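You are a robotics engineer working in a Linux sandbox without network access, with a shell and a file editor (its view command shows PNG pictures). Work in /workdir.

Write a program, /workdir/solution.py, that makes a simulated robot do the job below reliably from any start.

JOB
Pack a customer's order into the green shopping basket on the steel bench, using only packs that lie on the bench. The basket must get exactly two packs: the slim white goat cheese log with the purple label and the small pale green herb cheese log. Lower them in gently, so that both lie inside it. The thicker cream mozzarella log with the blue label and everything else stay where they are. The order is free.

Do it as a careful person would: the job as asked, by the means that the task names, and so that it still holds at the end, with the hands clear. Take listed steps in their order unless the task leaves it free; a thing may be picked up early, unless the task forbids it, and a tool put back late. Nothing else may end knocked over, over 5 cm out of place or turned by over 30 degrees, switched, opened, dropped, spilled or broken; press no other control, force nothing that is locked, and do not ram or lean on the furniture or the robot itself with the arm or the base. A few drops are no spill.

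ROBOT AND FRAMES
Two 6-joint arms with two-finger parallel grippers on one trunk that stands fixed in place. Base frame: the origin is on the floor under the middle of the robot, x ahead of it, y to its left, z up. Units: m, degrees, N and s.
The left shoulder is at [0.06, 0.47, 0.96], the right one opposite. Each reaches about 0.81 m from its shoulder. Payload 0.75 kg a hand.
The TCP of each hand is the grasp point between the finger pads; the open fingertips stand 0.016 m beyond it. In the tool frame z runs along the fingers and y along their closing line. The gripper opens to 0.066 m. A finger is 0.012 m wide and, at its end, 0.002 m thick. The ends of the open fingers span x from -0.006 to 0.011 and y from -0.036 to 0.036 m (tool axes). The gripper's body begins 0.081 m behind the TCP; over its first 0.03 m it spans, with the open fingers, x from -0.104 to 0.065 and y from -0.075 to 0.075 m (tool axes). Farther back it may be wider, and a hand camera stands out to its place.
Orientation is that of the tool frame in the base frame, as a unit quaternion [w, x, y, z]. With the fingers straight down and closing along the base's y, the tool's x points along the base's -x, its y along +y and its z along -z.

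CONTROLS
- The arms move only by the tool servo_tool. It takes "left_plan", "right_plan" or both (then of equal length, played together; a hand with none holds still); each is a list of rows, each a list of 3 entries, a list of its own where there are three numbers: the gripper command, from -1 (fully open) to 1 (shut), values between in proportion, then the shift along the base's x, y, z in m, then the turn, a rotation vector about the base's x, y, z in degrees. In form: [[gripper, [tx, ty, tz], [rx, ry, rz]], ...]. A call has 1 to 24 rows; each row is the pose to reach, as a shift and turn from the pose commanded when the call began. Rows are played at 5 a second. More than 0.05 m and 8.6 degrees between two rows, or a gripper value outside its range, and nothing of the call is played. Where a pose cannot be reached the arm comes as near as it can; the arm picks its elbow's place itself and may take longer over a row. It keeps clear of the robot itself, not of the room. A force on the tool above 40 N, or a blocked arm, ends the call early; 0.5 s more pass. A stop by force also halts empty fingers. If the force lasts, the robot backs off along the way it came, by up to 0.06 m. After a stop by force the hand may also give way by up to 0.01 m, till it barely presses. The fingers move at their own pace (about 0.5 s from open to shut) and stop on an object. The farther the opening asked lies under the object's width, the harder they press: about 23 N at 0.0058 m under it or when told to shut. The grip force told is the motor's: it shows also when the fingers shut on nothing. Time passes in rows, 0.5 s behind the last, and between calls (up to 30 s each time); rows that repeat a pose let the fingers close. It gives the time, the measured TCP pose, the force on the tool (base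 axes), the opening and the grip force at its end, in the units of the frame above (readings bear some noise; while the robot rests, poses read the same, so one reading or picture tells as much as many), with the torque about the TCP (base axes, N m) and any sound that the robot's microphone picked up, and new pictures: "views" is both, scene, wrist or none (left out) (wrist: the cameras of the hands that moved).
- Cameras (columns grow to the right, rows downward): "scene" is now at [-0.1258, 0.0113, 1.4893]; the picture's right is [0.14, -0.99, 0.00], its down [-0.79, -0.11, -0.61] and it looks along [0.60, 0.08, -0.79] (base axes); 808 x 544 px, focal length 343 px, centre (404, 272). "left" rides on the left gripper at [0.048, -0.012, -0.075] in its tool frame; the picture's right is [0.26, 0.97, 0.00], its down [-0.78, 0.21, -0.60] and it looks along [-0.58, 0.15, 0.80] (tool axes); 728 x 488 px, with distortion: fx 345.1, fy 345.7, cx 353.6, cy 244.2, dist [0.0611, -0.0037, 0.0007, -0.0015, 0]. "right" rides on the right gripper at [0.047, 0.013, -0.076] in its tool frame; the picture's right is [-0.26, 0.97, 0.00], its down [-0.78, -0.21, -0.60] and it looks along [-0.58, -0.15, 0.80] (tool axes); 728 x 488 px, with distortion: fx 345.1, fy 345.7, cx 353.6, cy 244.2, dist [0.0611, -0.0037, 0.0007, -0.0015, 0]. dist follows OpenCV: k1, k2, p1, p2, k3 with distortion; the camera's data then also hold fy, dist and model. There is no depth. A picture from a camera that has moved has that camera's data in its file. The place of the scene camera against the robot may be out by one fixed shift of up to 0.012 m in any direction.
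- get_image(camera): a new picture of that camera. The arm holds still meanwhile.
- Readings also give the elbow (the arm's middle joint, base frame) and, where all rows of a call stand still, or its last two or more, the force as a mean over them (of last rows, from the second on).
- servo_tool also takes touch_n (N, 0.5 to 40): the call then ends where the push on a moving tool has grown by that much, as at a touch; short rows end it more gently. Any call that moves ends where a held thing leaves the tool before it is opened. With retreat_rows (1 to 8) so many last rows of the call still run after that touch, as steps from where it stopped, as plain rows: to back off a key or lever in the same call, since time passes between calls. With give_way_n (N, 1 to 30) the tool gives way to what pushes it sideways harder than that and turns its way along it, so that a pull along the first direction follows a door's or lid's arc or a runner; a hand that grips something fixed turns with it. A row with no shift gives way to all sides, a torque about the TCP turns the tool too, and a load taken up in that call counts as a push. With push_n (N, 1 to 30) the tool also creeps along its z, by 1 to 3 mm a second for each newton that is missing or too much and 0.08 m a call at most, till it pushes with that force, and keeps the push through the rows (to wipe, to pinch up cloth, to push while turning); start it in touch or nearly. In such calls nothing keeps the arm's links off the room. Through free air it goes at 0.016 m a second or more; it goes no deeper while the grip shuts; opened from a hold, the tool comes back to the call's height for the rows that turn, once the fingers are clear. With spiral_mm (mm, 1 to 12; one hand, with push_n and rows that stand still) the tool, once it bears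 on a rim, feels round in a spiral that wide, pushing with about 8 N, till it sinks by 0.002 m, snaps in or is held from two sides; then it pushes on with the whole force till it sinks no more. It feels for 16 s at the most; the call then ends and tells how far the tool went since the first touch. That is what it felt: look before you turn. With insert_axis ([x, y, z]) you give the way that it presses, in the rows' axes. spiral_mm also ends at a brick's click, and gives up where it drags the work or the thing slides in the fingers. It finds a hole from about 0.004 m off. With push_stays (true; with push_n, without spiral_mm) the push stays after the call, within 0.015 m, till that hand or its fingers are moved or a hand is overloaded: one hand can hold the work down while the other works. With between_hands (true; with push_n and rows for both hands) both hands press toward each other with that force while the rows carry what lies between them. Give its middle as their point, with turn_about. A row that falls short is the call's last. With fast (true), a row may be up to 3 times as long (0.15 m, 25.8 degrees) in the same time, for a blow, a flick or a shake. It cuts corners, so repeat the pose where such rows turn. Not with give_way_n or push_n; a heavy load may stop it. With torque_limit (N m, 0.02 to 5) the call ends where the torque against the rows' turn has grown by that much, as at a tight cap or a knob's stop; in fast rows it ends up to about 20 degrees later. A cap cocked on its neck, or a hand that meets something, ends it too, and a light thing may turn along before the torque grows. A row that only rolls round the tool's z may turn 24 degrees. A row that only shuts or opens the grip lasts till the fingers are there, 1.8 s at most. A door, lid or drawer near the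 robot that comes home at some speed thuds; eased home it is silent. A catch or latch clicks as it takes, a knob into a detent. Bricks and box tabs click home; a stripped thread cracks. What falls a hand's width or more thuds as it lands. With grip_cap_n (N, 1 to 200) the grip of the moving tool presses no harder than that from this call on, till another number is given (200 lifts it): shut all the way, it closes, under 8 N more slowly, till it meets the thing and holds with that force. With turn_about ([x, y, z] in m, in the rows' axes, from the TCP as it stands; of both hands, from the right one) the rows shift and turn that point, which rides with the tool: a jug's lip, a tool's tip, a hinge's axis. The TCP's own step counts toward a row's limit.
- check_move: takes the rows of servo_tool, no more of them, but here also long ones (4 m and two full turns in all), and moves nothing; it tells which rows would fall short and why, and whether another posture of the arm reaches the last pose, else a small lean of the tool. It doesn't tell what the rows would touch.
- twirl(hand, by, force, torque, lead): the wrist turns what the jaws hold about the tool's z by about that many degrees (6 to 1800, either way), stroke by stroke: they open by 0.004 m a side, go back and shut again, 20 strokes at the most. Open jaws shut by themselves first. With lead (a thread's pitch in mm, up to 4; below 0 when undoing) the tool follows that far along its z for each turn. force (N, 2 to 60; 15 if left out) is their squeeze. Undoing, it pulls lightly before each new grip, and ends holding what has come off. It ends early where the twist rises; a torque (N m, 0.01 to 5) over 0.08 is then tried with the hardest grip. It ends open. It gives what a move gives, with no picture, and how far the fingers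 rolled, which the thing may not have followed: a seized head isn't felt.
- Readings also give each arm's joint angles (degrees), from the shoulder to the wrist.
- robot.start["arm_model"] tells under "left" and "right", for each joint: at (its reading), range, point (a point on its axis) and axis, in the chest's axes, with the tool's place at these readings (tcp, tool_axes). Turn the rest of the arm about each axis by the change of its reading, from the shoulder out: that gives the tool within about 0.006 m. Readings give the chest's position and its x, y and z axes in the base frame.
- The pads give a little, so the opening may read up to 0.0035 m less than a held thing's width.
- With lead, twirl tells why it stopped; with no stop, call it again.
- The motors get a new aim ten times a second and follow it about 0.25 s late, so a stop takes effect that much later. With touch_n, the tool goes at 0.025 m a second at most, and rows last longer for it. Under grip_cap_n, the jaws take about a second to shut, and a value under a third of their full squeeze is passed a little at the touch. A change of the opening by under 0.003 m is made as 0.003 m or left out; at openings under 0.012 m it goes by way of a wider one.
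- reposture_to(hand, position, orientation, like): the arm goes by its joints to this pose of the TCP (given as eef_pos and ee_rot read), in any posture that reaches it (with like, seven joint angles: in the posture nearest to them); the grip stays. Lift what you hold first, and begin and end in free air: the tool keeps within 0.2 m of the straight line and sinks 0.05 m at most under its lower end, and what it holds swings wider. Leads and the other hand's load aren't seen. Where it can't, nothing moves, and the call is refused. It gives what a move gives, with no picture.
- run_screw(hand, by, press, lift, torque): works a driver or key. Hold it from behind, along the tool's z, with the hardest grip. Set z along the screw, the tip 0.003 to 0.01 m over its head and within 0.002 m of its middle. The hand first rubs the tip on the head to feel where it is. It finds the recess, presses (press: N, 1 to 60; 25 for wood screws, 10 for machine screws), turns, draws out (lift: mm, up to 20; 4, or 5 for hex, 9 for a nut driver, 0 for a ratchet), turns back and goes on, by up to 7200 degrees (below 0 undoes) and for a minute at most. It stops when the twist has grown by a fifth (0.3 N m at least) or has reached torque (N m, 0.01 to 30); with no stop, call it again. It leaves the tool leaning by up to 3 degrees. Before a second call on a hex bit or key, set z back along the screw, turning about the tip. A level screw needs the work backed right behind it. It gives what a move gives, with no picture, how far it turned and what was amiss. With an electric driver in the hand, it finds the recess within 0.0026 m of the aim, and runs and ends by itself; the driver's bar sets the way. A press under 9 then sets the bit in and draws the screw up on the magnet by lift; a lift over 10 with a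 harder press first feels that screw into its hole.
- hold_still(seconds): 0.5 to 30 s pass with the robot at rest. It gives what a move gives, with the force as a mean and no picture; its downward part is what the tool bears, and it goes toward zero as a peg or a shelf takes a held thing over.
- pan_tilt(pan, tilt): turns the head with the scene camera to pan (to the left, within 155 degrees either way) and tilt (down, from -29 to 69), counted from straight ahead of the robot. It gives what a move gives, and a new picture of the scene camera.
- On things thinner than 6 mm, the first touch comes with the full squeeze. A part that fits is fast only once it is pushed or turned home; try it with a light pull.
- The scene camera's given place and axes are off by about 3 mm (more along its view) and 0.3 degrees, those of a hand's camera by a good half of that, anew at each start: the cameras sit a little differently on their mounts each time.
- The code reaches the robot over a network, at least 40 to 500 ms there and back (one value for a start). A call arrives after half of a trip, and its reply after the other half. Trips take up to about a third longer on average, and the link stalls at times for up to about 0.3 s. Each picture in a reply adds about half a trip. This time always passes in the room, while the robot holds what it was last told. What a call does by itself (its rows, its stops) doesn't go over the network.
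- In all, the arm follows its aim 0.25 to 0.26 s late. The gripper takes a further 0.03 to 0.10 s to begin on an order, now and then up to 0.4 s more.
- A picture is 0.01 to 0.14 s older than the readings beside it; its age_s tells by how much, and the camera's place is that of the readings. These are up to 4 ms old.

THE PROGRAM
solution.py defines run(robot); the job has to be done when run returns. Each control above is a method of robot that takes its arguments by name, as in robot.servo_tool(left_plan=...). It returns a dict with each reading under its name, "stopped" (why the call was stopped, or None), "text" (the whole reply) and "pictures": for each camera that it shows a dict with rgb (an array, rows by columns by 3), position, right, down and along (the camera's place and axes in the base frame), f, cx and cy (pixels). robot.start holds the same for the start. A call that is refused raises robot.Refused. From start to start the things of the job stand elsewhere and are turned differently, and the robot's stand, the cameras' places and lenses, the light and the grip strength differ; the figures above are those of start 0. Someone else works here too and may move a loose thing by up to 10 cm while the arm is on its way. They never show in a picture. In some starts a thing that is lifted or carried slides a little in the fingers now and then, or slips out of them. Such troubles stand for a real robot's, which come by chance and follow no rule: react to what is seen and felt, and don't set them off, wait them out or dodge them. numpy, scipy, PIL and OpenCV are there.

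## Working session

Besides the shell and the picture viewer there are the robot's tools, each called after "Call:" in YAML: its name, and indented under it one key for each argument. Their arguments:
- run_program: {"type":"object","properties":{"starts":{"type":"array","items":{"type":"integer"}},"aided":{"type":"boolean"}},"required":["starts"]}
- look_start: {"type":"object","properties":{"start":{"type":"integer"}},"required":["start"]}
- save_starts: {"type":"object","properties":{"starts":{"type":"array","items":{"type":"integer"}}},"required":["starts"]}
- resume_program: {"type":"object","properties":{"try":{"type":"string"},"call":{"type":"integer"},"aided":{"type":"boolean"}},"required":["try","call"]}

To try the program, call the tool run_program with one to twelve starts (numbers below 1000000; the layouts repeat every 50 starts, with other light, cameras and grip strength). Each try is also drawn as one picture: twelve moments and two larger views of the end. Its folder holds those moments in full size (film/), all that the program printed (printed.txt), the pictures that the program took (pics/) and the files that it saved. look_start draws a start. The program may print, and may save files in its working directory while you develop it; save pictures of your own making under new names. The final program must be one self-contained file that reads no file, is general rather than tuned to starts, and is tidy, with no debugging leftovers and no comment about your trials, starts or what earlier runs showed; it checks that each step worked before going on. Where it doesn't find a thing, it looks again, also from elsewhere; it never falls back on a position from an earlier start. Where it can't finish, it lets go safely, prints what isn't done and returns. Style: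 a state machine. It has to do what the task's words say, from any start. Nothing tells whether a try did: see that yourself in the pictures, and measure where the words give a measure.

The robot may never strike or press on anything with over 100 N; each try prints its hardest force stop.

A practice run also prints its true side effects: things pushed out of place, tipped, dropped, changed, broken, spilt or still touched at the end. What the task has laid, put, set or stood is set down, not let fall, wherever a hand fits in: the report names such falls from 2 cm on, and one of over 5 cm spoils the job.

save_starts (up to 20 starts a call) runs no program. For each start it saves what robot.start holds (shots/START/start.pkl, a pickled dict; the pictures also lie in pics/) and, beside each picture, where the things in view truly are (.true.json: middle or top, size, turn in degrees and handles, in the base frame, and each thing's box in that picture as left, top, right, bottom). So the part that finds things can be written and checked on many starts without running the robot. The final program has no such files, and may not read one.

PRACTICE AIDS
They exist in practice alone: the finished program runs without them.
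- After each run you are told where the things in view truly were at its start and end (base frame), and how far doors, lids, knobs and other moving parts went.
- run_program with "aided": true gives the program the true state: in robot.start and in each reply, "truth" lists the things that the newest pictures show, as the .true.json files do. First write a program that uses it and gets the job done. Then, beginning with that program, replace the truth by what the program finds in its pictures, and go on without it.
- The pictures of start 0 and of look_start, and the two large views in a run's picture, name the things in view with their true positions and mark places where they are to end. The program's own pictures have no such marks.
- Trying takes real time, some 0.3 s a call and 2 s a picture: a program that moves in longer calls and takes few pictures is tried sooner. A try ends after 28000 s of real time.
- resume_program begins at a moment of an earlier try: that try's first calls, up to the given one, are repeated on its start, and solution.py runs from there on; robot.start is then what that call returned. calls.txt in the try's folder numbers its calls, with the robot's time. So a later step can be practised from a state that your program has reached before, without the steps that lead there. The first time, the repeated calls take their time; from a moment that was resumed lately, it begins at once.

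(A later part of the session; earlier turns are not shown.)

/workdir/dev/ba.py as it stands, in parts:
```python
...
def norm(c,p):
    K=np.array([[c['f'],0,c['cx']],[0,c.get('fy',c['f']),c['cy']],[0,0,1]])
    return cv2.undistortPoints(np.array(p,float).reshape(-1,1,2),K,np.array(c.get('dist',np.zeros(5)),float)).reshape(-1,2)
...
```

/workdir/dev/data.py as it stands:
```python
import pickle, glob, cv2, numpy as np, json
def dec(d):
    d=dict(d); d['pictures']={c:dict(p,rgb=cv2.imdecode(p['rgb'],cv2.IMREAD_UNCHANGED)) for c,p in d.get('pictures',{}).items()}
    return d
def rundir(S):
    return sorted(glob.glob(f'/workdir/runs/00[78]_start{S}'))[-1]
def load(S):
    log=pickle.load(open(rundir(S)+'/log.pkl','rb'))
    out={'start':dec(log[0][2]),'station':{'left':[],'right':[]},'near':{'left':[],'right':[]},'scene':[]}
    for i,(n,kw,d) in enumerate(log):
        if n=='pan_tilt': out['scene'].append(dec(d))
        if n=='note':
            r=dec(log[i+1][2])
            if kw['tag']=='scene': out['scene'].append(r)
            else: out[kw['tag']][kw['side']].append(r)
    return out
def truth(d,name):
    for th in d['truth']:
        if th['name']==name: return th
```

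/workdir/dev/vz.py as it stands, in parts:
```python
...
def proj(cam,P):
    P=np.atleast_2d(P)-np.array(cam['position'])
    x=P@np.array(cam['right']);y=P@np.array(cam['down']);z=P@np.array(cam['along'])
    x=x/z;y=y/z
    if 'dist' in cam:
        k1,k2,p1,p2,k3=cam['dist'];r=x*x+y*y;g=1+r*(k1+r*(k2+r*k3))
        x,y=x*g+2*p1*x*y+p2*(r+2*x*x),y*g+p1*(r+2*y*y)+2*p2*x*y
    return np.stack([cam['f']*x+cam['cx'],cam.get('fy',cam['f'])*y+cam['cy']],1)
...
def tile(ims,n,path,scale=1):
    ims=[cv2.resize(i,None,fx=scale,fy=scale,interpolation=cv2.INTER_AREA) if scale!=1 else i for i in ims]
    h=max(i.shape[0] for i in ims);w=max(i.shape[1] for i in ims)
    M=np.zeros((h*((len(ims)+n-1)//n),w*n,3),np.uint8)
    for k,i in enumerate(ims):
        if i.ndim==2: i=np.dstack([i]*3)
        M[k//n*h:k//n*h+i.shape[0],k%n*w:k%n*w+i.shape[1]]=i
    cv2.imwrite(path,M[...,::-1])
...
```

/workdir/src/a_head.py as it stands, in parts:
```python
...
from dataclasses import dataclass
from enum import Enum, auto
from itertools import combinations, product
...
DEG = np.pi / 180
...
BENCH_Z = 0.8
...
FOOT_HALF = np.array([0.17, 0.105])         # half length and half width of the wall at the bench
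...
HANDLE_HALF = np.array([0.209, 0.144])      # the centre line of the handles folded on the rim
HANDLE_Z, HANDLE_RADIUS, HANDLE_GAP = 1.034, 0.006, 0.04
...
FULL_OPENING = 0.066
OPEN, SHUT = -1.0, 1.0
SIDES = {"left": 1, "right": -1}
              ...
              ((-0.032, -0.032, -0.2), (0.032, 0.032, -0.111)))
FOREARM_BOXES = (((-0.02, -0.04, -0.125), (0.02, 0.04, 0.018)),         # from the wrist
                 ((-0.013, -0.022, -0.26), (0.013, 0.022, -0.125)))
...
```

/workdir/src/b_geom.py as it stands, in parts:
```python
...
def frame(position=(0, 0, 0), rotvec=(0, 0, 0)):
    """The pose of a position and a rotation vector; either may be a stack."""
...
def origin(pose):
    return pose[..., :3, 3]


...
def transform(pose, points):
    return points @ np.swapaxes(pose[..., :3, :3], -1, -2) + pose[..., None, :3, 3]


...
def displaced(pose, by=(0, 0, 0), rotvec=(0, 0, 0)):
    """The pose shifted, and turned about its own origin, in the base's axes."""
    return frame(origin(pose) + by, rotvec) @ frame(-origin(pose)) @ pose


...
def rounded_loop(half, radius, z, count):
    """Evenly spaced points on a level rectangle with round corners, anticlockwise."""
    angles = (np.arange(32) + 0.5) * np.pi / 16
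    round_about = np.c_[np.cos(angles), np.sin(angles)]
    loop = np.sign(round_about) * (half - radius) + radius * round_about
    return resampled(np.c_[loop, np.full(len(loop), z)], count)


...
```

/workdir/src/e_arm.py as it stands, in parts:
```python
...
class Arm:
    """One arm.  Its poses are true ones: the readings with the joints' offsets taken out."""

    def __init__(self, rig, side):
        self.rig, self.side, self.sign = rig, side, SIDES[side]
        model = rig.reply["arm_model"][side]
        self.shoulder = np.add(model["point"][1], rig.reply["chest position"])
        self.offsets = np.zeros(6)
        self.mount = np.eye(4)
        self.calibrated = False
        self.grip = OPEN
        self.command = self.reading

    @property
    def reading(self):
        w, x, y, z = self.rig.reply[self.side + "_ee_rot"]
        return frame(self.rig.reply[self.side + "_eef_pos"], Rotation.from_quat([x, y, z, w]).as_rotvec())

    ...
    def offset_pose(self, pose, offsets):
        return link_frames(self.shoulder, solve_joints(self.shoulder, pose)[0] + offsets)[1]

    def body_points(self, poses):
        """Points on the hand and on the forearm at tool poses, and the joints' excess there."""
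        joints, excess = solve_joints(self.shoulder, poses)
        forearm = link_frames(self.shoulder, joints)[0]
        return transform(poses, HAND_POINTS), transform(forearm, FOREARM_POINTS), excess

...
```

View /workdir/pics/t.png

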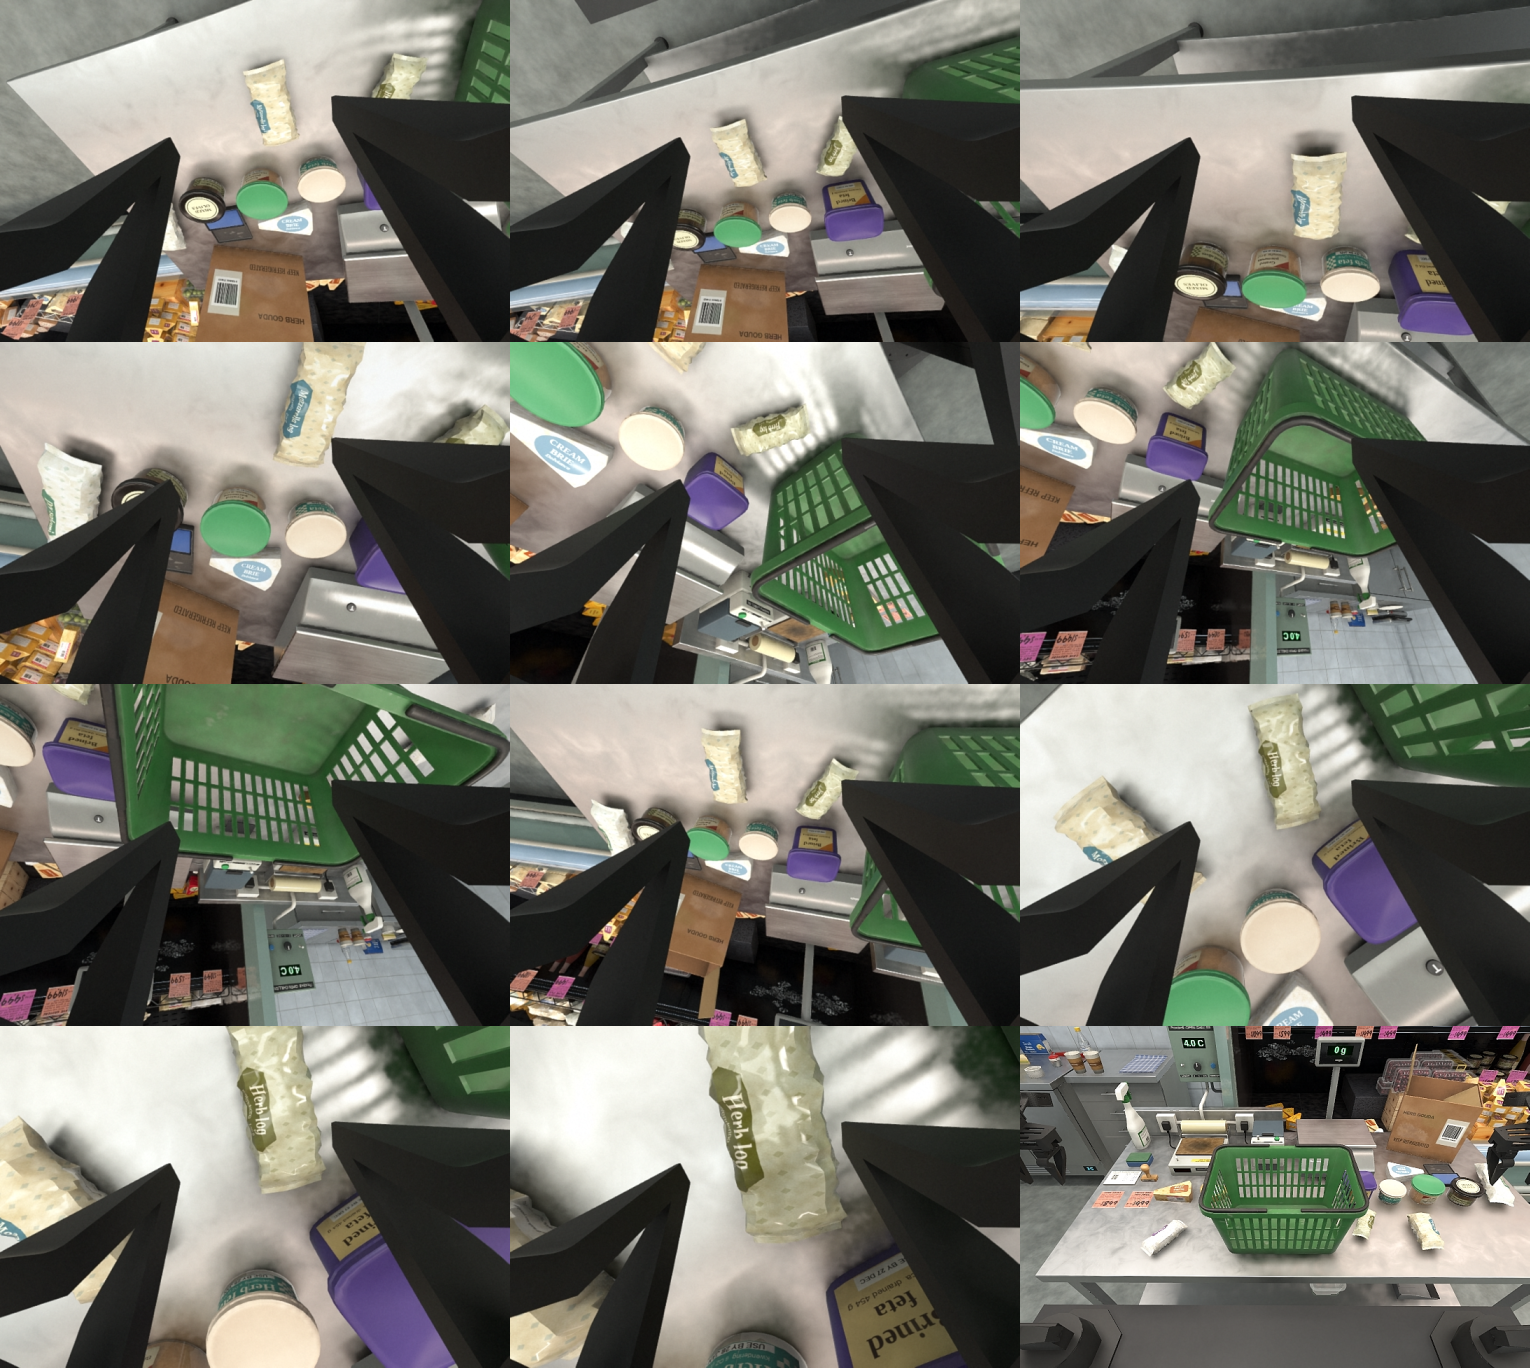

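```bash
cd /workdir; cat > src/c1_camera.py <<'E'


# -------------------------------------------------------------------------------------- cameras

class View:
    """A picture and its camera: the head, or an arm that stood at a reading."""

    def __init__(self, picture, carrier, reading=None):
        self.rgb, self.carrier, self.reading = np.ascontiguousarray(picture["rgb"]), carrier, reading
        self.focal = np.array([picture["f"], picture.get("fy", picture["f"])])
        self.centre = np.array([picture["cx"], picture["cy"]])
        self.distortion = np.array(picture.get("dist", np.zeros(5)), float)
        axes = np.array([picture["right"], picture["down"], picture["along"]]).T
        self.given = frame(picture["position"], Rotation.from_matrix(axes).as_rotvec())

    @property
    def pose(self):
        return self.carrier.camera_pose(self, self.carrier.errors)

    def project(self, points, pose=None):
        """The pixels of points; those behind the camera fall far outside the picture."""
        local = transform(np.linalg.inv(self.pose if pose is None else pose), points)
        x, y = np.moveaxis(local[..., :2] / np.maximum(local[..., 2:], 1e-3), -1, 0)
        k1, k2, p1, p2, _ = self.distortion
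        square = np.minimum(x * x + y * y, 4)
        radial = 1 + square * (k1 + square * k2)
        bent = np.stack([x * radial + 2 * p1 * x * y + p2 * (square + 2 * x * x),
                         y * radial + 2 * p2 * x * y + p1 * (square + 2 * y * y)], -1)
        return np.where(local[..., 2:] > 1e-3, bent * self.focal + self.centre, -1e4)

    def rays(self, pixels):
        """Unit vectors through pixels, in the camera's axes."""
        flat = (np.asarray(pixels, float) - self.centre) / self.focal
        flat = cv2.undistortPoints(flat.reshape(-1, 1, 2), np.eye(3), self.distortion).reshape(-1, 2)
        rays = np.c_[flat, np.ones(len(flat))]
        return rays / np.linalg.norm(rays, axis=1, keepdims=True)

    @cached_property
    def features(self):
        """Rays and descriptors of the picture's distinctive spots."""
        grey = cv2.cvtColor(self.rgb, cv2.COLOR_RGB2GRAY)
        sift = cv2.SIFT_create(nfeatures=1800, contrastThreshold=0.015, enable_precise_upscale=True)
        spots, descriptors = sift.detectAndCompute(grey, self.clear.astype(np.uint8))
        if len(spots) < 2:
            return np.zeros((0, 3)), np.zeros((0, 128), np.float32)
        return self.rays([s.pt for s in spots]), np.sqrt(descriptors / (descriptors.sum(1, keepdims=True) + 1e-6))

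    @cached_property
    def clear(self):
        """The pixels that the hand's own fingers don't cover."""
        return self.carrier.clear_pixels(self)
E
sed -i 's/^from enum import Enum, auto/from enum import Enum, auto\nfrom functools import cached_property/' src/a_head.py
cat > /tmp/m.py <<'E'
import sys; sys.path.insert(0,'/workdir/dev')
from data import *; from vz import *
ims=[]
for S in (0,4,7):
  D=load(S)
  for side in ('left','right'):
    st=np.stack([r['pictures'][side]['rgb'].max(-1) for r in D['station'][side]])
    ims.append(np.clip(st.max(0).astype(int)*2,0,255).astype(np.uint8))
    p=D['station'][side][0]; print({k:v for k,v in p['pictures'][side].items() if k not in('rgb','right','down','along')})
tile(ims,2,'/workdir/pics/t.png',0.8)
E
python3 /tmp/m.py
```

```text
{'position': array([0.2523, 0.4575, 1.2349]), 'f': 345.1, 'cx': 353.6, 'cy': 244.2, 'fy': 345.7, 'dist': array([ 0.0611, -0.0037,  0.0007, -0.0015,  0.    ]), 'model': 'radial', 'age_s': 0.016}
{'position': array([ 0.2549, -0.458 ,  1.2337]), 'f': 345.1, 'cx': 353.6, 'cy': 244.2, 'fy': 345.7, 'dist': array([ 0.0611, -0.0037,  0.0007, -0.0015,  0.    ]), 'model': 'radial', 'age_s': 0.034}
{'position': array([0.253 , 0.4586, 1.235 ]), 'f': 345.1, 'cx': 353.6, 'cy': 244.2, 'fy': 345.7, 'dist': array([ 0.0611, -0.0037,  0.0007, -0.0015,  0.    ]), 'model': 'radial', 'age_s': 0.037}
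{'position': array([ 0.2545, -0.4591,  1.2338]), 'f': 345.1, 'cx': 353.6, 'cy': 244.2, 'fy': 345.7, 'dist': array([ 0.0611, -0.0037,  0.0007, -0.0015,  0.    ]), 'model': 'radial', 'age_s': 0.029}
{'position': array([0.2526, 0.4572, 1.2346]), 'f': 345.1, 'cx': 353.6, 'cy': 244.2, 'fy': 345.7, 'dist': array([ 0.0611, -0.0037,  0.0007, -0.0015,  0.    ]), 'model': 'radial', 'age_s': 0.038}
{'position': array([ 0.2549, -0.4566,  1.2339]), 'f': 345.1, 'cx': 353.6, 'cy': 244.2, 'fy': 345.7, 'dist': array([ 0.0611, -0.0037,  0.0007, -0.0015,  0.    ]), 'model': 'radial', 'age_s': 0.026}
```

View /workdir/pics/t.png

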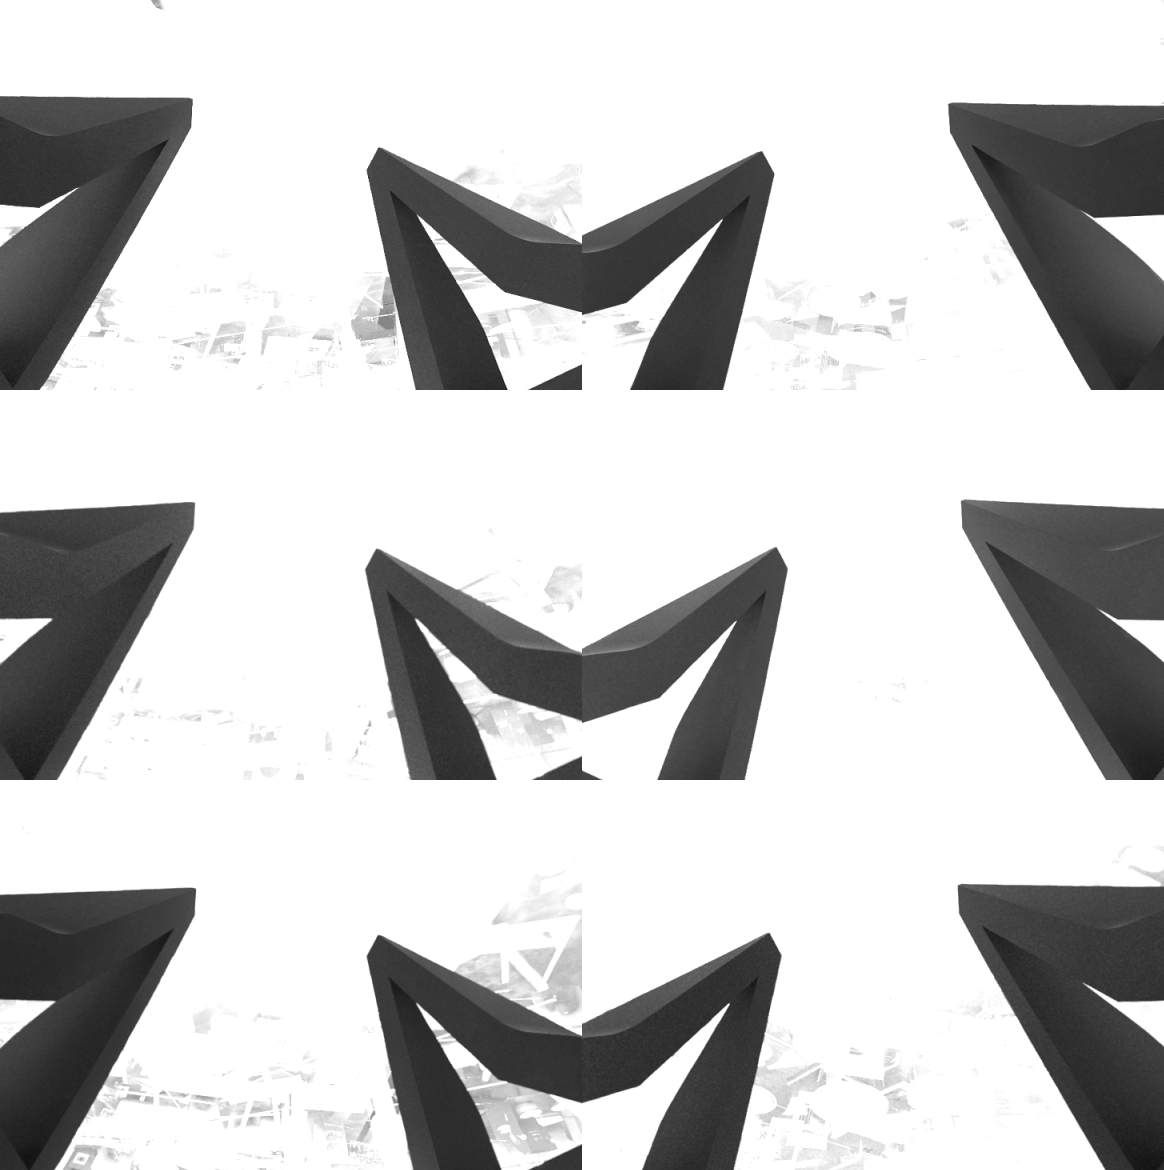

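```bash
cd /workdir; cat > /tmp/m.py <<'E'
import sys; sys.path.insert(0,'/workdir/dev')
from data import *; from vz import *
ims=[]
FING=np.array([(-0.006,0,0.016),(0.011,0,0.016),(-0.006,0.003,0.016),(0.011,0.003,0.016),(0.02,0,-0.055),(-0.008,0.05,-0.04),(0.02,0.05,-0.04)])
for S in (0,4,7):
  D=load(S)
  for side in ('left','right'):
    st=np.stack([r['pictures'][side]['rgb'].max(-1) for r in D['station'][side]])
    im=np.dstack([np.clip(st.max(0).astype(int)*2,0,255).astype(np.uint8)]*3).copy()
    r=D['station'][side][0]; cam=r['pictures'][side]; R=q2R(r[side+'_ee_rot']); t=np.array(r[side+'_eef_pos'])
    for s in (-1,1):
        P=(FING+[0,0.033,0])*[1,s,1]@R.T+t
        px=proj(cam,P)
        cv2.polylines(im,[cv2.convexHull(px.astype(np.int32))],True,(255,0,0),1)
        for p in px: cv2.circle(im,(int(p[0]),int(p[1])),2,(0,0,255),-1)
    ims.append(im)
tile(ims,2,'/workdir/pics/t.png',0.8)
E
python3 /tmp/m.py
```

```text
Traceback (most recent call last):
  File "/tmp/m.py", line 10, in <module>
    r=D['station'][side][0]; cam=r['pictures'][side]; R=q2R(r[side+'_ee_rot']); t=np.array(r[side+'_eef_pos'])
                                                            ~^^^^^^^^^^^^^^^^
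KeyError: 'left_ee_rot'
```

View /workdir/pics/t.png

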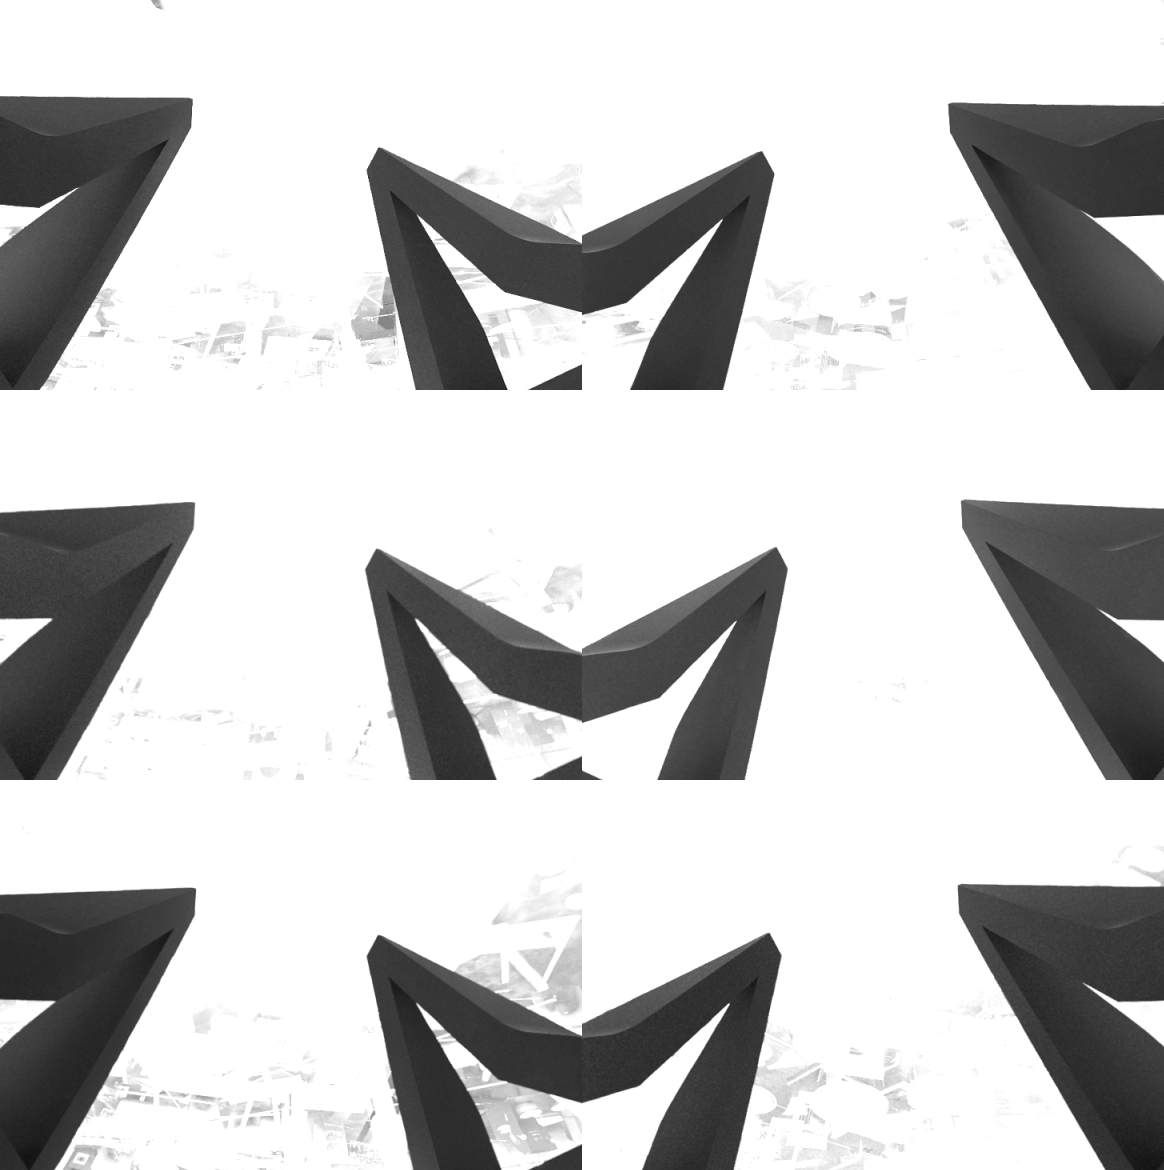

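```bash
cd /workdir; python3 - <<'E'
import sys; sys.path.insert(0,'/workdir/dev')
from data import *
log=pickle.load(open(rundir(0)+'/log.pkl','rb'))
seen=set()
for n,kw,d in log:
    if d and n not in seen:
        seen.add(n); print(n,list(d.keys())); 
        if n in('get_image','servo_tool'): print(d['text'][:1500])
E
```

```text
start ['stopped', 'text', 'time', 'left_eef_pos', 'left_ee_rot', 'left_wrist_force', 'left_moment', 'left_width', 'left_gripper_force', 'left_joint angles', 'left_elbow', 'right_eef_pos', 'right_ee_rot', 'right_wrist_force', 'right_moment', 'right_width', 'right_gripper_force', 'right_joint angles', 'right_elbow', 'chest position', 'chest axes', 'head pan, tilt', 'truth', 'pictures', 'arm_model']
pan_tilt ['stopped', 'text', 'time', 'left_eef_pos', 'left_ee_rot', 'left_wrist_force', 'left_moment', 'left_width', 'left_gripper_force', 'left_joint angles', 'left_elbow', 'right_eef_pos', 'right_ee_rot', 'right_wrist_force', 'right_moment', 'right_width', 'right_gripper_force', 'right_joint angles', 'right_elbow', 'chest position', 'chest axes', 'head pan, tilt', 'truth', 'pictures']
servo_tool ['stopped', 'text', 'time', 'left_eef_pos', 'left_ee_rot', 'left_wrist_force', 'left_moment', 'left_width', 'left_gripper_force', 'left_joint angles', 'left_elbow', 'right_eef_pos', 'right_ee_rot', 'right_wrist_force', 'right_moment', 'right_width', 'right_gripper_force', 'right_joint angles', 'right_elbow', "right joints allow a turn about the tool's z of", 'chest position', 'chest axes', 'head pan, tilt', 'truth', 'pictures']
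time: 2.5
left_eef_pos: [0.3001, 0.4701, 1.1579]
left_ee_rot: [-0.004, 0.0, 1.0, 0.0]
left_wrist_force: [-1.0, 0.0, -1.6]
left_moment: [-0.1, -0.29, -0.07]
left_width: 0.0659
left_gripper_force: 0.1
left_joint angles: [0.0, -19.3, 0.0, 90.8, 0.0, 109.0, -0.1]
left_elbow: [0.017, 0.4699, 1.2629]
right_eef_pos: [0.3005, -0.47, 1.158]
right_ee_rot: [-0.003, -0.002, 1.0, -0.001]
right_wrist_force: [-1.3, -1.2, -4.7]
right_moment: [0.03, -0.13, -0.04]
right_width: 0.0659
right_gripper_force: 0.0
right_joint angles: [0.1, -19.2, 0.0, 90.8, -0.1, 108.9, -0.2]
right_elbow: [0.0172, -0.47, 1.2631]
right joints allow a turn about the tool's z of: [170.0, -170.0]
chest position: [-0.0002, -0.0001, 0.9599]
chest axes: [[1.0, 0.0, 0.0], [0.0, 1.0, 0.0], [0.0, 0.0, 1.0]]
head pan, tilt: [0.1, 47.0]
get_image ['stopped', 'text', 'taken', 'truth', 'pictures']
taken
```

```bash
cd /workdir; cat > /tmp/m.py <<'E'
import sys; sys.path.insert(0,'/workdir/dev')
from data import *; from vz import *
ims=[]
FING=np.array([(-0.006,0,0.016),(0.011,0,0.016),(-0.006,0.003,0.016),(0.011,0.003,0.016),(0.02,0,-0.055),(-0.008,0.05,-0.04),(0.02,0.05,-0.04)])
for S in (0,4,7):
  D=load(S)
  for side in ('left','right'):
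    st=np.stack([r['pictures'][side]['rgb'].max(-1) for r in D['station'][side]])
    im=np.dstack([np.clip(st.max(0).astype(int)*2,0,255).astype(np.uint8)]*3).copy()
    r=D['start']; cam=r['pictures'][side]; R=q2R(r[side+'_ee_rot']); t=np.array(r[side+'_eef_pos'])
    print(np.round((cam['position']-t)@R,4), np.round(np.array([cam['right'],cam['down'],cam['along']])@R,3).tolist(), cam['right'])
    for s in (-1,1):
        P=(FING+[0,0.033,0])*[1,s,1]@R.T+t
        px=proj(cam,P)
        cv2.polylines(im,[cv2.convexHull(px.astype(np.int32))],True,(255,0,0),1)
        for p in px: cv2.circle(im,(int(p[0]),int(p[1])),2,(0,0,255),-1)
    ims.append(im)
tile(ims,2,'/workdir/pics/t.png',0.8)
E
python3 /tmp/m.py
```

```text
[ 0.0483 -0.0121 -0.0757] [[0.256, 0.967, 0.001], [-0.776, 0.206, -0.596], [-0.577, 0.152, 0.803]] [-0.256   0.9667  0.0015]
[ 0.0459  0.012  -0.0755] [[-0.257, 0.966, 0.0], [-0.776, -0.206, -0.596], [-0.576, -0.153, 0.803]] [ 0.2528  0.9675 -0.0035]
[ 0.0475 -0.0115 -0.0758] [[0.258, 0.966, -0.0], [-0.776, 0.207, -0.596], [-0.576, 0.154, 0.803]] [-0.2597  0.9657  0.0031]
[ 0.0464  0.0112 -0.075 ] [[-0.255, 0.967, 0.001], [-0.776, -0.204, -0.596], [-0.577, -0.153, 0.803]] [0.2527 0.9676 0.0015]
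[ 0.048  -0.013  -0.0762] [[0.257, 0.966, -0.001], [-0.776, 0.205, -0.596], [-0.576, 0.154, 0.803]] [-0.2547  0.967   0.0035]
[ 0.0462  0.0134 -0.0751] [[-0.255, 0.967, -0.001], [-0.777, -0.206, -0.595], [-0.576, -0.151, 0.804]] [0.2591 0.9659 0.0012]
```

View /workdir/pics/t.png

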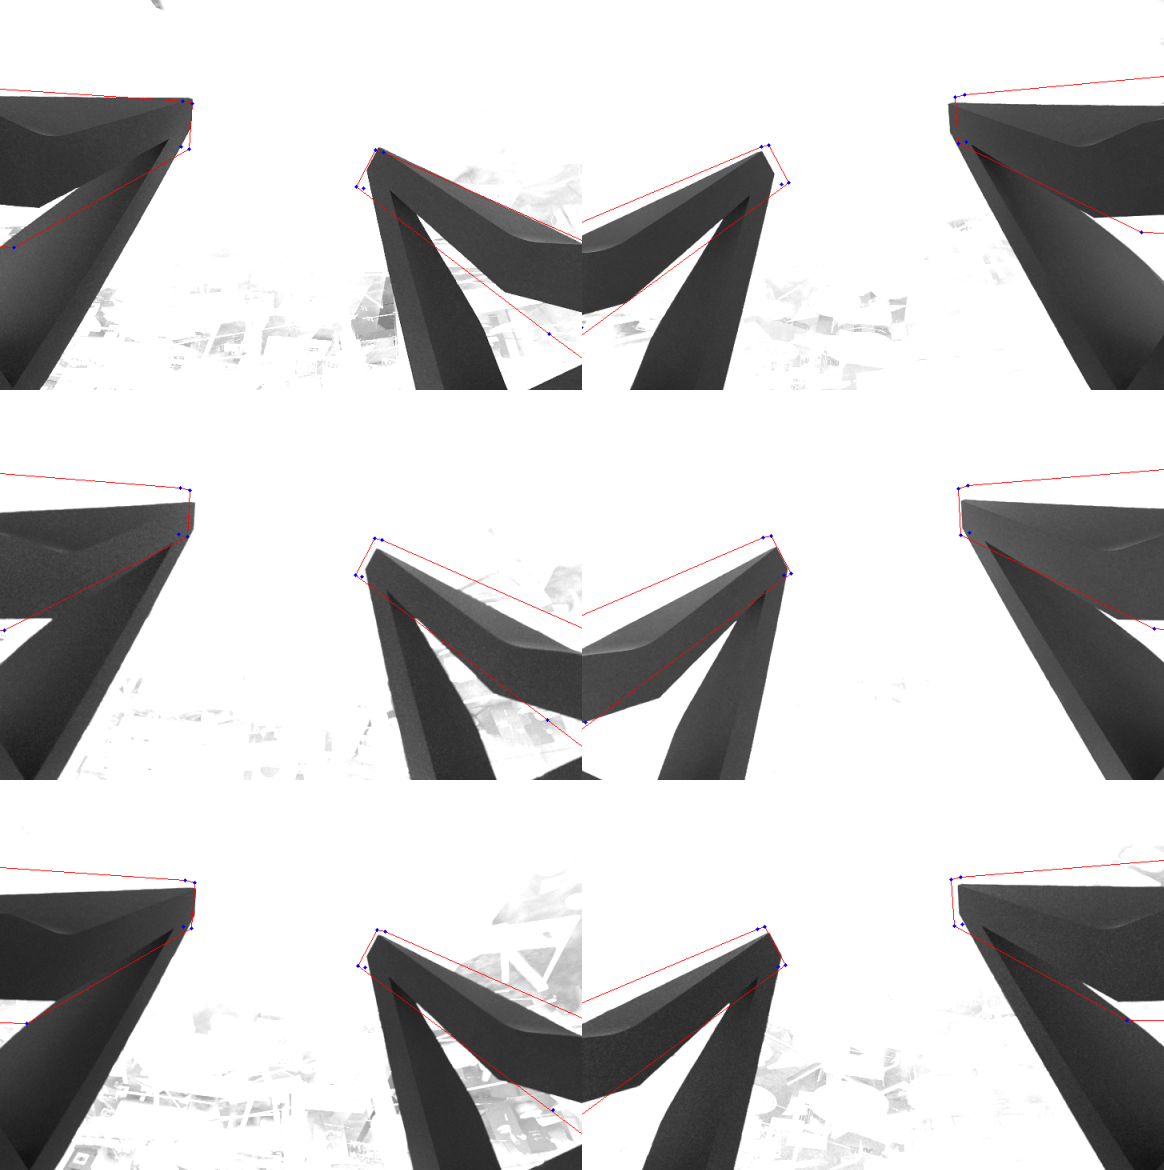

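```bash
cd /workdir; cat > dev/lib.py <<'E'
# loads the solution's parts into this namespace, for offline work
import sys, glob, os; sys.path.insert(0,'/workdir/dev')
from data import *; from vz import tile
for _f in sorted(glob.glob('/workdir/src/*.py')): exec(compile(open(_f).read(),_f,'exec'))
class FakeRig:
    def __init__(s,reply): s.reply=reply
def draw(im,view,P,col,closed=True,s=1,pose=None):
    px=view.project(np.asarray(P,float),pose)
    if closed: px=np.vstack([px,px[:1]])
    for a,b in zip(px[:-1],px[1:]):
        if max(np.abs(a).max(),np.abs(b).max())<3000: cv2.line(im,tuple(np.round(((a+.5)*s-.5)*16).astype(int)),tuple(np.round(((b+.5)*s-.5)*16).astype(int)),col,1,cv2.LINE_AA,4)
def true_pose(t,z=None): return frame([*t['centre'][:2],t['centre'][2] if z is None else z],[0,0,t['yaw']*DEG])
np.set_printoptions(precision=3,suppress=True,linewidth=170)
E
python3 - <<'E'
exec(open('/workdir/dev/lib.py').read())
D=load(0); r=D['start']; arm=Arm(FakeRig(r),'right'); v=View(r['pictures']['right'],None)
M=np.linalg.inv(arm.reading)@v.given
for px,y in (((460,165),.033),((636,488),.033),((240,218),-.033),((176,488),-.033),((459,129),.033),((226,190),-.033)):
    d=M[:3,:3]@v.rays([px])[0]; t=(y-M[1,3])/d[1]; print(px,M[:3,3]+t*d)
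for px in ((728,132),(0,295)):
  for y in (.045,.06):
    y=y if px[0]>300 else -y
    d=M[:3,:3]@v.rays([px])[0]; t=(y-M[1,3])/d[1]; print(px,M[:3,3]+t*d)
E
```

```text
(460, 165) [-0.007  0.033  0.028]
(636, 488) [-0.013  0.033 -0.057]
(240, 218) [ 0.003 -0.033  0.009]
(176, 488) [-0.011 -0.033 -0.052]
(459, 129) [0.006 0.033 0.026]
(226, 190) [ 0.012 -0.033  0.009]
(728, 132) [ 0.024  0.045 -0.039]
(728, 132) [ 0.014  0.06  -0.023]
(0, 295) [ 0.024 -0.045 -0.039]
(0, 295) [ 0.018 -0.06  -0.029]
```

```bash
cd /workdir; cat >> src/c1_camera.py <<'E'


class Head:
    """The scene camera's carrier; its errors are a shift and a turn in the base's axes."""
    spread = np.r_[[0.007] * 3, [0.3 * DEG] * 3]

    def __init__(self):
        self.errors = np.zeros(6)

    def camera_pose(self, view, errors):
        return displaced(view.given, errors[:3], errors[3:])

    def clear_pixels(self, view):
        return np.ones(view.rgb.shape[:2], bool)


def matched_rays(first, second, most=60):
    """Pairs of rays of two views toward the same spots."""
    (rays_a, a), (rays_b, b) = first.features, second.features
    if min(len(a), len(b)) < 2:
        return rays_a[:0], rays_b[:0]
    distance = np.sqrt(np.maximum(2 - 2 * a @ b.T, 0))
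    nearest = distance.argmin(1)
    best, second_best = np.partition(distance, 1, axis=1)[:, :2].T
    ratio = best / (second_best + 1e-6)
    good = np.flatnonzero((ratio < 0.8) & (distance.argmin(0)[nearest] == np.arange(len(a))))
    good = good[np.argsort(ratio[good])][:most]
    return rays_a[good], rays_b[nearest[good]]


def calibrate(views):
    """Fit the errors of the cameras' carriers, so that rays toward the same spots meet.

    Tells for each carrier how many pairs of rays agree with the fit.
    """
    carriers = list(dict.fromkeys(view.carrier for view in views))
    spread = np.concatenate([carrier.spread for carrier in carriers])
    cuts = np.cumsum([len(carrier.spread) for carrier in carriers])[:-1]
    pairs = [(i, j, *matched_rays(views[i], views[j])) for i, j in combinations(range(len(views)), 2)
             if np.linalg.norm(origin(views[i].given) - origin(views[j].given)) > 0.04]
    index = np.concatenate([np.tile([i, j], (len(a), 1)) for i, j, a, _ in pairs])
    rays = np.concatenate([np.stack([a, b], 1) for _, _, a, b in pairs])

    def misses(scaled):
        errors = dict(zip(carriers, np.split(scaled * spread, cuts)))
        poses = np.array([view.carrier.camera_pose(view, errors[view.carrier]) for view in views])[index]
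        a, b = np.einsum("nkij,nkj->kni", poses[..., :3, :3], rays)
        base = origin(poses[:, 1]) - origin(poses[:, 0])
        across_a, across_b = np.cross(base, a), np.cross(base, b)
        return (across_a * b).sum(1) / np.sqrt((across_a ** 2 + across_b ** 2).sum(1))

    scaled = np.concatenate([carrier.errors for carrier in carriers]) / spread
    for tolerance in np.array([4, 2, 1, 0.5, 0.3, 0.2, 0.2, 0.2]) * DEG:
        miss = misses(scaled)
        weight = 0.5 / tolerance / (1 + (miss / tolerance) ** 2)
        slopes = np.stack([(misses(scaled + 1e-3 * unit) - miss) / 1e-3 for unit in np.eye(len(spread))], 1)
        rows = np.vstack([weight[:, None] * slopes, np.eye(len(spread))])
        scaled = scaled - np.linalg.lstsq(rows, np.r_[weight * miss, scaled], rcond=None)[0]
    for carrier, errors in zip(carriers, np.split(scaled * spread, cuts)):
        carrier.errors = errors
    agreeing = index[np.abs(misses(scaled)) < 0.3 * DEG]
    calibrate.debug = (index, misses(scaled), np.linalg.inv(rows.T @ rows), spread)
    return {carrier: sum(int((agreeing == i).sum()) for i, view in enumerate(views) if view.carrier is carrier)
            for carrier in carriers}
E
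python3 - <<'E'
import re
s=open('/workdir/src/e_arm.py').read()
s=s.replace('''    """One arm.  Its poses are true ones: the readings with the joints' offsets taken out."""
''','''    """One arm.  Its poses are true ones: the readings with the joints' offsets taken out.

    Its errors are those six offsets, then the shift and the turn of its camera on the mount.
    """
    spread = np.r_[np.array([1.2, 1.2, 1.2, 4, 2, 2]) * DEG, [0.0015] * 3, [0.2 * DEG] * 3]
''')
s=s.replace('''        self.offsets = np.zeros(6)
        self.mount = np.eye(4)
        self.calibrated = False
        self.grip = OPEN
        self.command = self.reading
''','''        self.errors = np.zeros(12)
        self.mount = np.linalg.inv(self.reading) @ View(rig.reply["pictures"][side], self).given
        self.grip = OPEN
        self.command = self.reading

    @property
    def offsets(self):
        return self.errors[:6]
''')
s=s.replace('''    def body_points(self''','''    def camera_pose(self, view, errors):
        tool = self.offset_pose(view.given @ np.linalg.inv(self.mount), errors[:6])
        return tool @ self.mount @ frame(errors[6:9], errors[9:])

    def clear_pixels(self, view):
        clear = np.ones(view.rgb.shape[:2], np.uint8)
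        for sign in (-1, 1):
            corners = view.project((FINGER_WEDGE + (0, view.opening / 2, 0)) * (1, sign, 1), self.mount)
            cv2.fillConvexPoly(clear, cv2.convexHull(corners.astype(np.int32)), 0)
        return clear > 0

    def body_points(self''')
open('/workdir/src/e_arm.py','w').write(s)
s=open('/workdir/src/c1_camera.py').read()
s=s.replace('''    """A picture and its camera: the head, or an arm that stood at a reading."""

    def __init__(self, picture, carrier, reading=None):
        self.rgb, self.carrier, self.reading = np.ascontiguousarray(picture["rgb"]), carrier, reading''','''    """A picture, and its camera as carried by the head or by an arm with fingers that far open."""

    def __init__(self, picture, carrier, opening=FULL_OPENING):
        self.rgb, self.carrier, self.opening = np.ascontiguousarray(picture["rgb"]), carrier, opening''')
open('/workdir/src/c1_camera.py','w').write(s)
s=open('/workdir/src/a_head.py').read()
s=s.replace('''FOREARM_BOXES =''','''FINGER_WEDGE = np.array([(-0.009, -0.002, 0.019), (0.013, -0.002, 0.019),  # y counts from the pad
                         (-0.019, -0.002, -0.06), (0.029, 0.012, -0.038), (-0.01, 0.05, -0.05)])
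FOREARM_BOXES =''')
open('/workdir/src/a_head.py','w').write(s)
E
cat > dev/t_cal.py <<'E'
exec(open('/workdir/dev/lib.py').read())
import time
def setup(S,st=range(8),scene=True):
    D=load(S); rig=FakeRig(D['start']); head=Head(); arms={s:Arm(rig,s) for s in SIDES}
    V={s:[View(D['station'][s][i]['pictures'][s],arms[s]) for i in st] for s in SIDES}
    sv=View(D['scene'][0]['pictures']['scene'],head)
    return D,head,arms,V,sv
if __name__=='__main__':
  for S in range(12):
    D,head,arms,V,sv=setup(S); t=time.time()
    views=[sv]+V['left']+V['right']; n=calibrate(views); idx,ms,C,sp=calibrate.debug
    ok=np.abs(ms)<.3*DEG; grp=np.array([0]+[1]*8+[2]*8)[idx]
    cnt={k:(int((ok&(grp==k).all(1)).sum()),int((grp==k).all(1).sum())) for k in ((0,1),(0,2),(1,1),(2,2),(1,2))}
    print(S,f'{time.time()-t:.1f}s',list(cnt.values()),'rms',np.round(np.std(ms[ok])/DEG,3),'head',head.errors[:3]*1e3,head.errors[3:]/DEG)
    for s in SIDES: e=arms[s].errors; print('   ',s,e[:6]/DEG,e[6:9]*1e3,e[9:]/DEG)
  print(np.sqrt(np.diag(C))*sp*np.r_[[1e3]*3,[1/DEG]*3,([1/DEG]*6+[1e3]*3+[1/DEG]*3)*2])
E
python3 dev/t_cal.py
```

```text
0 3.2s [(200, 363), (142, 332), (897, 1205), (423, 807), (111, 1092)] rms 0.081 head [ 1.982 -0.617 -6.598] [-0.134  0.125  0.105]
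    left [ 0.04   0.047 -0.113  0.135  0.114 -4.442] [0.576 1.411 1.555] [-0.208  0.063 -0.02 ]
    right [ 0.156  0.166  0.031  0.51  -0.982  0.264] [ 1.141  0.149 -0.085] [-0.134  0.148  0.092]
1 3.1s [(176, 334), (129, 289), (877, 1174), (534, 979), (119, 1141)] rms 0.081 head [ 0.06  -0.619 -5.759] [ 0.134  0.016 -0.251]
    left [-0.293  0.16  -0.306  1.15  -1.544  1.718] [-0.548 -0.382 -0.513] [-0.06  -0.018  0.018]
    right [-0.343 -0.132 -0.19   0.736 -0.803  4.737] [0.499 0.401 0.196] [0.111 0.052 0.089]
2 3.3s [(139, 296), (116, 286), (967, 1306), (469, 885), (132, 1441)] rms 0.091 head [-4.347  0.703 -6.768] [-0.137  0.283  0.248]
    left [-0.844 -0.174  0.312  3.973  2.609  2.182] [-0.542  1.142  1.035] [-0.076 -0.004  0.034]
    right [ 1.59   0.303 -0.629 -1.929 -0.796 -3.301] [ 0.629  0.02  -0.724] [-0.026  0.056 -0.011]
3 3.2s [(222, 410), (149, 359), (928, 1247), (473, 906), (120, 1080)] rms 0.09 head [-1.342 -0.7   -7.898] [-0.035  0.417 -0.328]
    left [-0.206  0.322  0.518 -0.414 -3.663 -0.775] [-0.2   -0.697 -0.886] [-0.015  0.05   0.031]
    right [-0.715  0.303  0.515  0.081 -0.475  0.442] [ 0.666 -0.03  -0.506] [-0.019  0.005 -0.004]
4 3.0s [(100, 268), (140, 309), (993, 1329), (456, 851), (113, 1311)] rms 0.086 head [ 2.831  1.625 -3.692] [0.062 0.121 0.236]
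    left [ 0.317 -0.044  0.175 -0.161 -1.673  2.446] [ 0.064 -0.475 -0.915] [0.028 0.087 0.095]
    right [ 1.57   0.274 -0.434 -4.267 -1.926  1.941] [-0.26  -0.081  0.571] [-0.025 -0.053 -0.01 ]
5 3.4s [(130, 290), (109, 275), (889, 1287), (532, 934), (129, 1623)] rms 0.084 head [-0.892  3.388 -4.693] [0.062 0.117 0.047]
    left [ 0.156 -0.081  0.066 -0.479  0.248  2.44 ] [-0.585 -0.21  -0.943] [-0.013  0.014  0.051]
    right [ 1.133 -0.086  0.21  -2.456 -0.57   5.075] [0.223 0.952 1.3  ] [-0.044  0.132  0.157]
6 3.5s [(168, 348), (104, 346), (975, 1323), (518, 1007), (104, 1534)] rms 0.077 head [-1.121  0.177 -6.286] [-0.312  0.152  0.194]
    left [-0.364 -0.074  0.162  2.074  0.184 -0.123] [ 0.532 -0.261 -0.774] [-0.075  0.115  0.073]
    right [-1.416 -0.043  0.075  4.082 -2.03   1.635] [ 0.776 -0.555 -1.085] [0.089 0.08  0.066]
7 3.6s [(133, 333), (110, 275), (982, 1340), (518, 970), (143, 1278)] rms 0.078 head [-0.412  0.917 -7.314] [-0.16   0.125  0.215]
    left [ 0.743  0.149 -0.016 -1.809  0.114  1.403] [-0.323  0.066 -0.851] [-0.079  0.016  0.035]
    right [ 0.804  0.176 -0.097 -2.387  0.214 -1.928] [-0.088  0.544  1.343] [0.048 0.083 0.039]
8 3.4s [(150, 315), (122, 290), (894, 1252), (558, 944), (145, 1486)] rms 0.085 head [ 0.897 -1.422 -6.24 ] [-0.329  0.167  0.072]
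    left [ 0.698 -0.282 -0.023 -1.713 -1.263  1.502] [-0.378 -0.745 -1.153] [-0.051  0.076  0.083]
    right [-0.533 -0.303 -0.366  1.485 -1.298  2.602] [-0.314  0.562  0.741] [-0.004 -0.027  0.019]
9 3.0s [(158, 332), (111, 277), (940, 1185), (484, 892), (78, 1039)] rms 0.084 head [ 2.279 -4.604 -9.735] [ 0.003  0.157 -0.394]
    left [ 1.079  0.195 -0.051 -4.403 -2.261  8.145] [ 1.12  -0.362  0.192] [-0.027  0.069  0.132]
    right [-0.953 -0.046  0.211  1.358  0.788  6.049] [0.562 0.716 0.451] [-0.124  0.088  0.13 ]
10 3.9s [(148, 378), (170, 366), (1028, 1303), (532, 957), (132, 1223)] rms 0.086 head [-3.044 -3.627 -6.977] [0.011 0.34  0.055]
    left [ 0.484  0.147  0.441 -1.636  1.954  1.13 ] [-0.733 -0.935 -2.571] [ 0.083 -0.053 -0.012]
    right [ 2.573  1.197 -0.169 -7.606 -0.556  1.565] [-0.035  0.276  0.69 ] [-0.114  0.032  0.044]
11 3.4s [(152, 313), (102, 298), (1038, 1358), (381, 879), (152, 1270)] rms 0.075 head [ 1.58   2.366 -5.431] [0.236 0.065 0.111]
    left [ 0.477 -0.205  0.356 -0.469  1.027 -8.385] [-0.728 -0.621 -0.735] [ 0.102 -0.119 -0.18 ]
    right [ 0.533  0.298 -0.227 -0.904 -0.233  0.163] [-0.229  0.289  0.11 ] [-0.116 -0.067 -0.044]
[3.322 4.158 3.666 0.135 0.183 0.178 0.251 0.226 0.331 0.047 0.272 0.223 1.045 1.087 0.935 0.114 0.139 0.172 0.24  0.258 0.4   0.069 0.341 0.262 1.241 1.22  1.188 0.131
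 0.152 0.177]
```

```bash
cd /workdir; cat > dev/cal_cache.py <<'E'
exec(open('/workdir/dev/lib.py').read())
def setup(S,st=range(8),fresh=False):
    D=load(S); rig=FakeRig(D['start']); head=Head(); arms={s:Arm(rig,s) for s in SIDES}
    V={s:[View(D['station'][s][i]['pictures'][s],arms[s]) for i in st] for s in SIDES}
    N={s:[View(r['pictures'][s],arms[s]) for r in D['near'][s]] for s in SIDES}
    SV=[View(r['pictures']['scene'],head) for r in D['scene']]
    f=f'/tmp/cal_{S}_{"".join(map(str,st))}.pkl'
    if os.path.exists(f) and not fresh: head.errors,arms['left'].errors,arms['right'].errors=pickle.load(open(f,'rb'))
    else:
        calibrate([SV[0]]+V['left']+V['right']); pickle.dump((head.errors,arms['left'].errors,arms['right'].errors),open(f,'wb'))
    return D,head,arms,V,N,SV
E
cat > /tmp/b.py <<'E'
exec(open('/workdir/dev/cal_cache.py').read())
ims=[]
for S in (4,5):
    D,head,arms,V,N,SV=setup(S); B=true_pose(truth(D['scene'][0],'shopping basket'),0)
    for v in (SV[0],V['left'][6],V['right'][5]):
        im=v.rgb.copy()
        draw(im,v,transform(B,rounded_loop(HANDLE_HALF,0.04,HANDLE_Z,120)),(255,0,0))
        draw(im,v,transform(B,rounded_loop(FOOT_HALF,0.035,BENCH_Z,120)),(255,255,0))
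        ims.append(im[:488,:728])
tile([ims[i] for i in (0,3,1,4,2,5)],2,'/workdir/pics/t.png',1)
E
python3 /tmp/b.py
```

```text
(no output)
```

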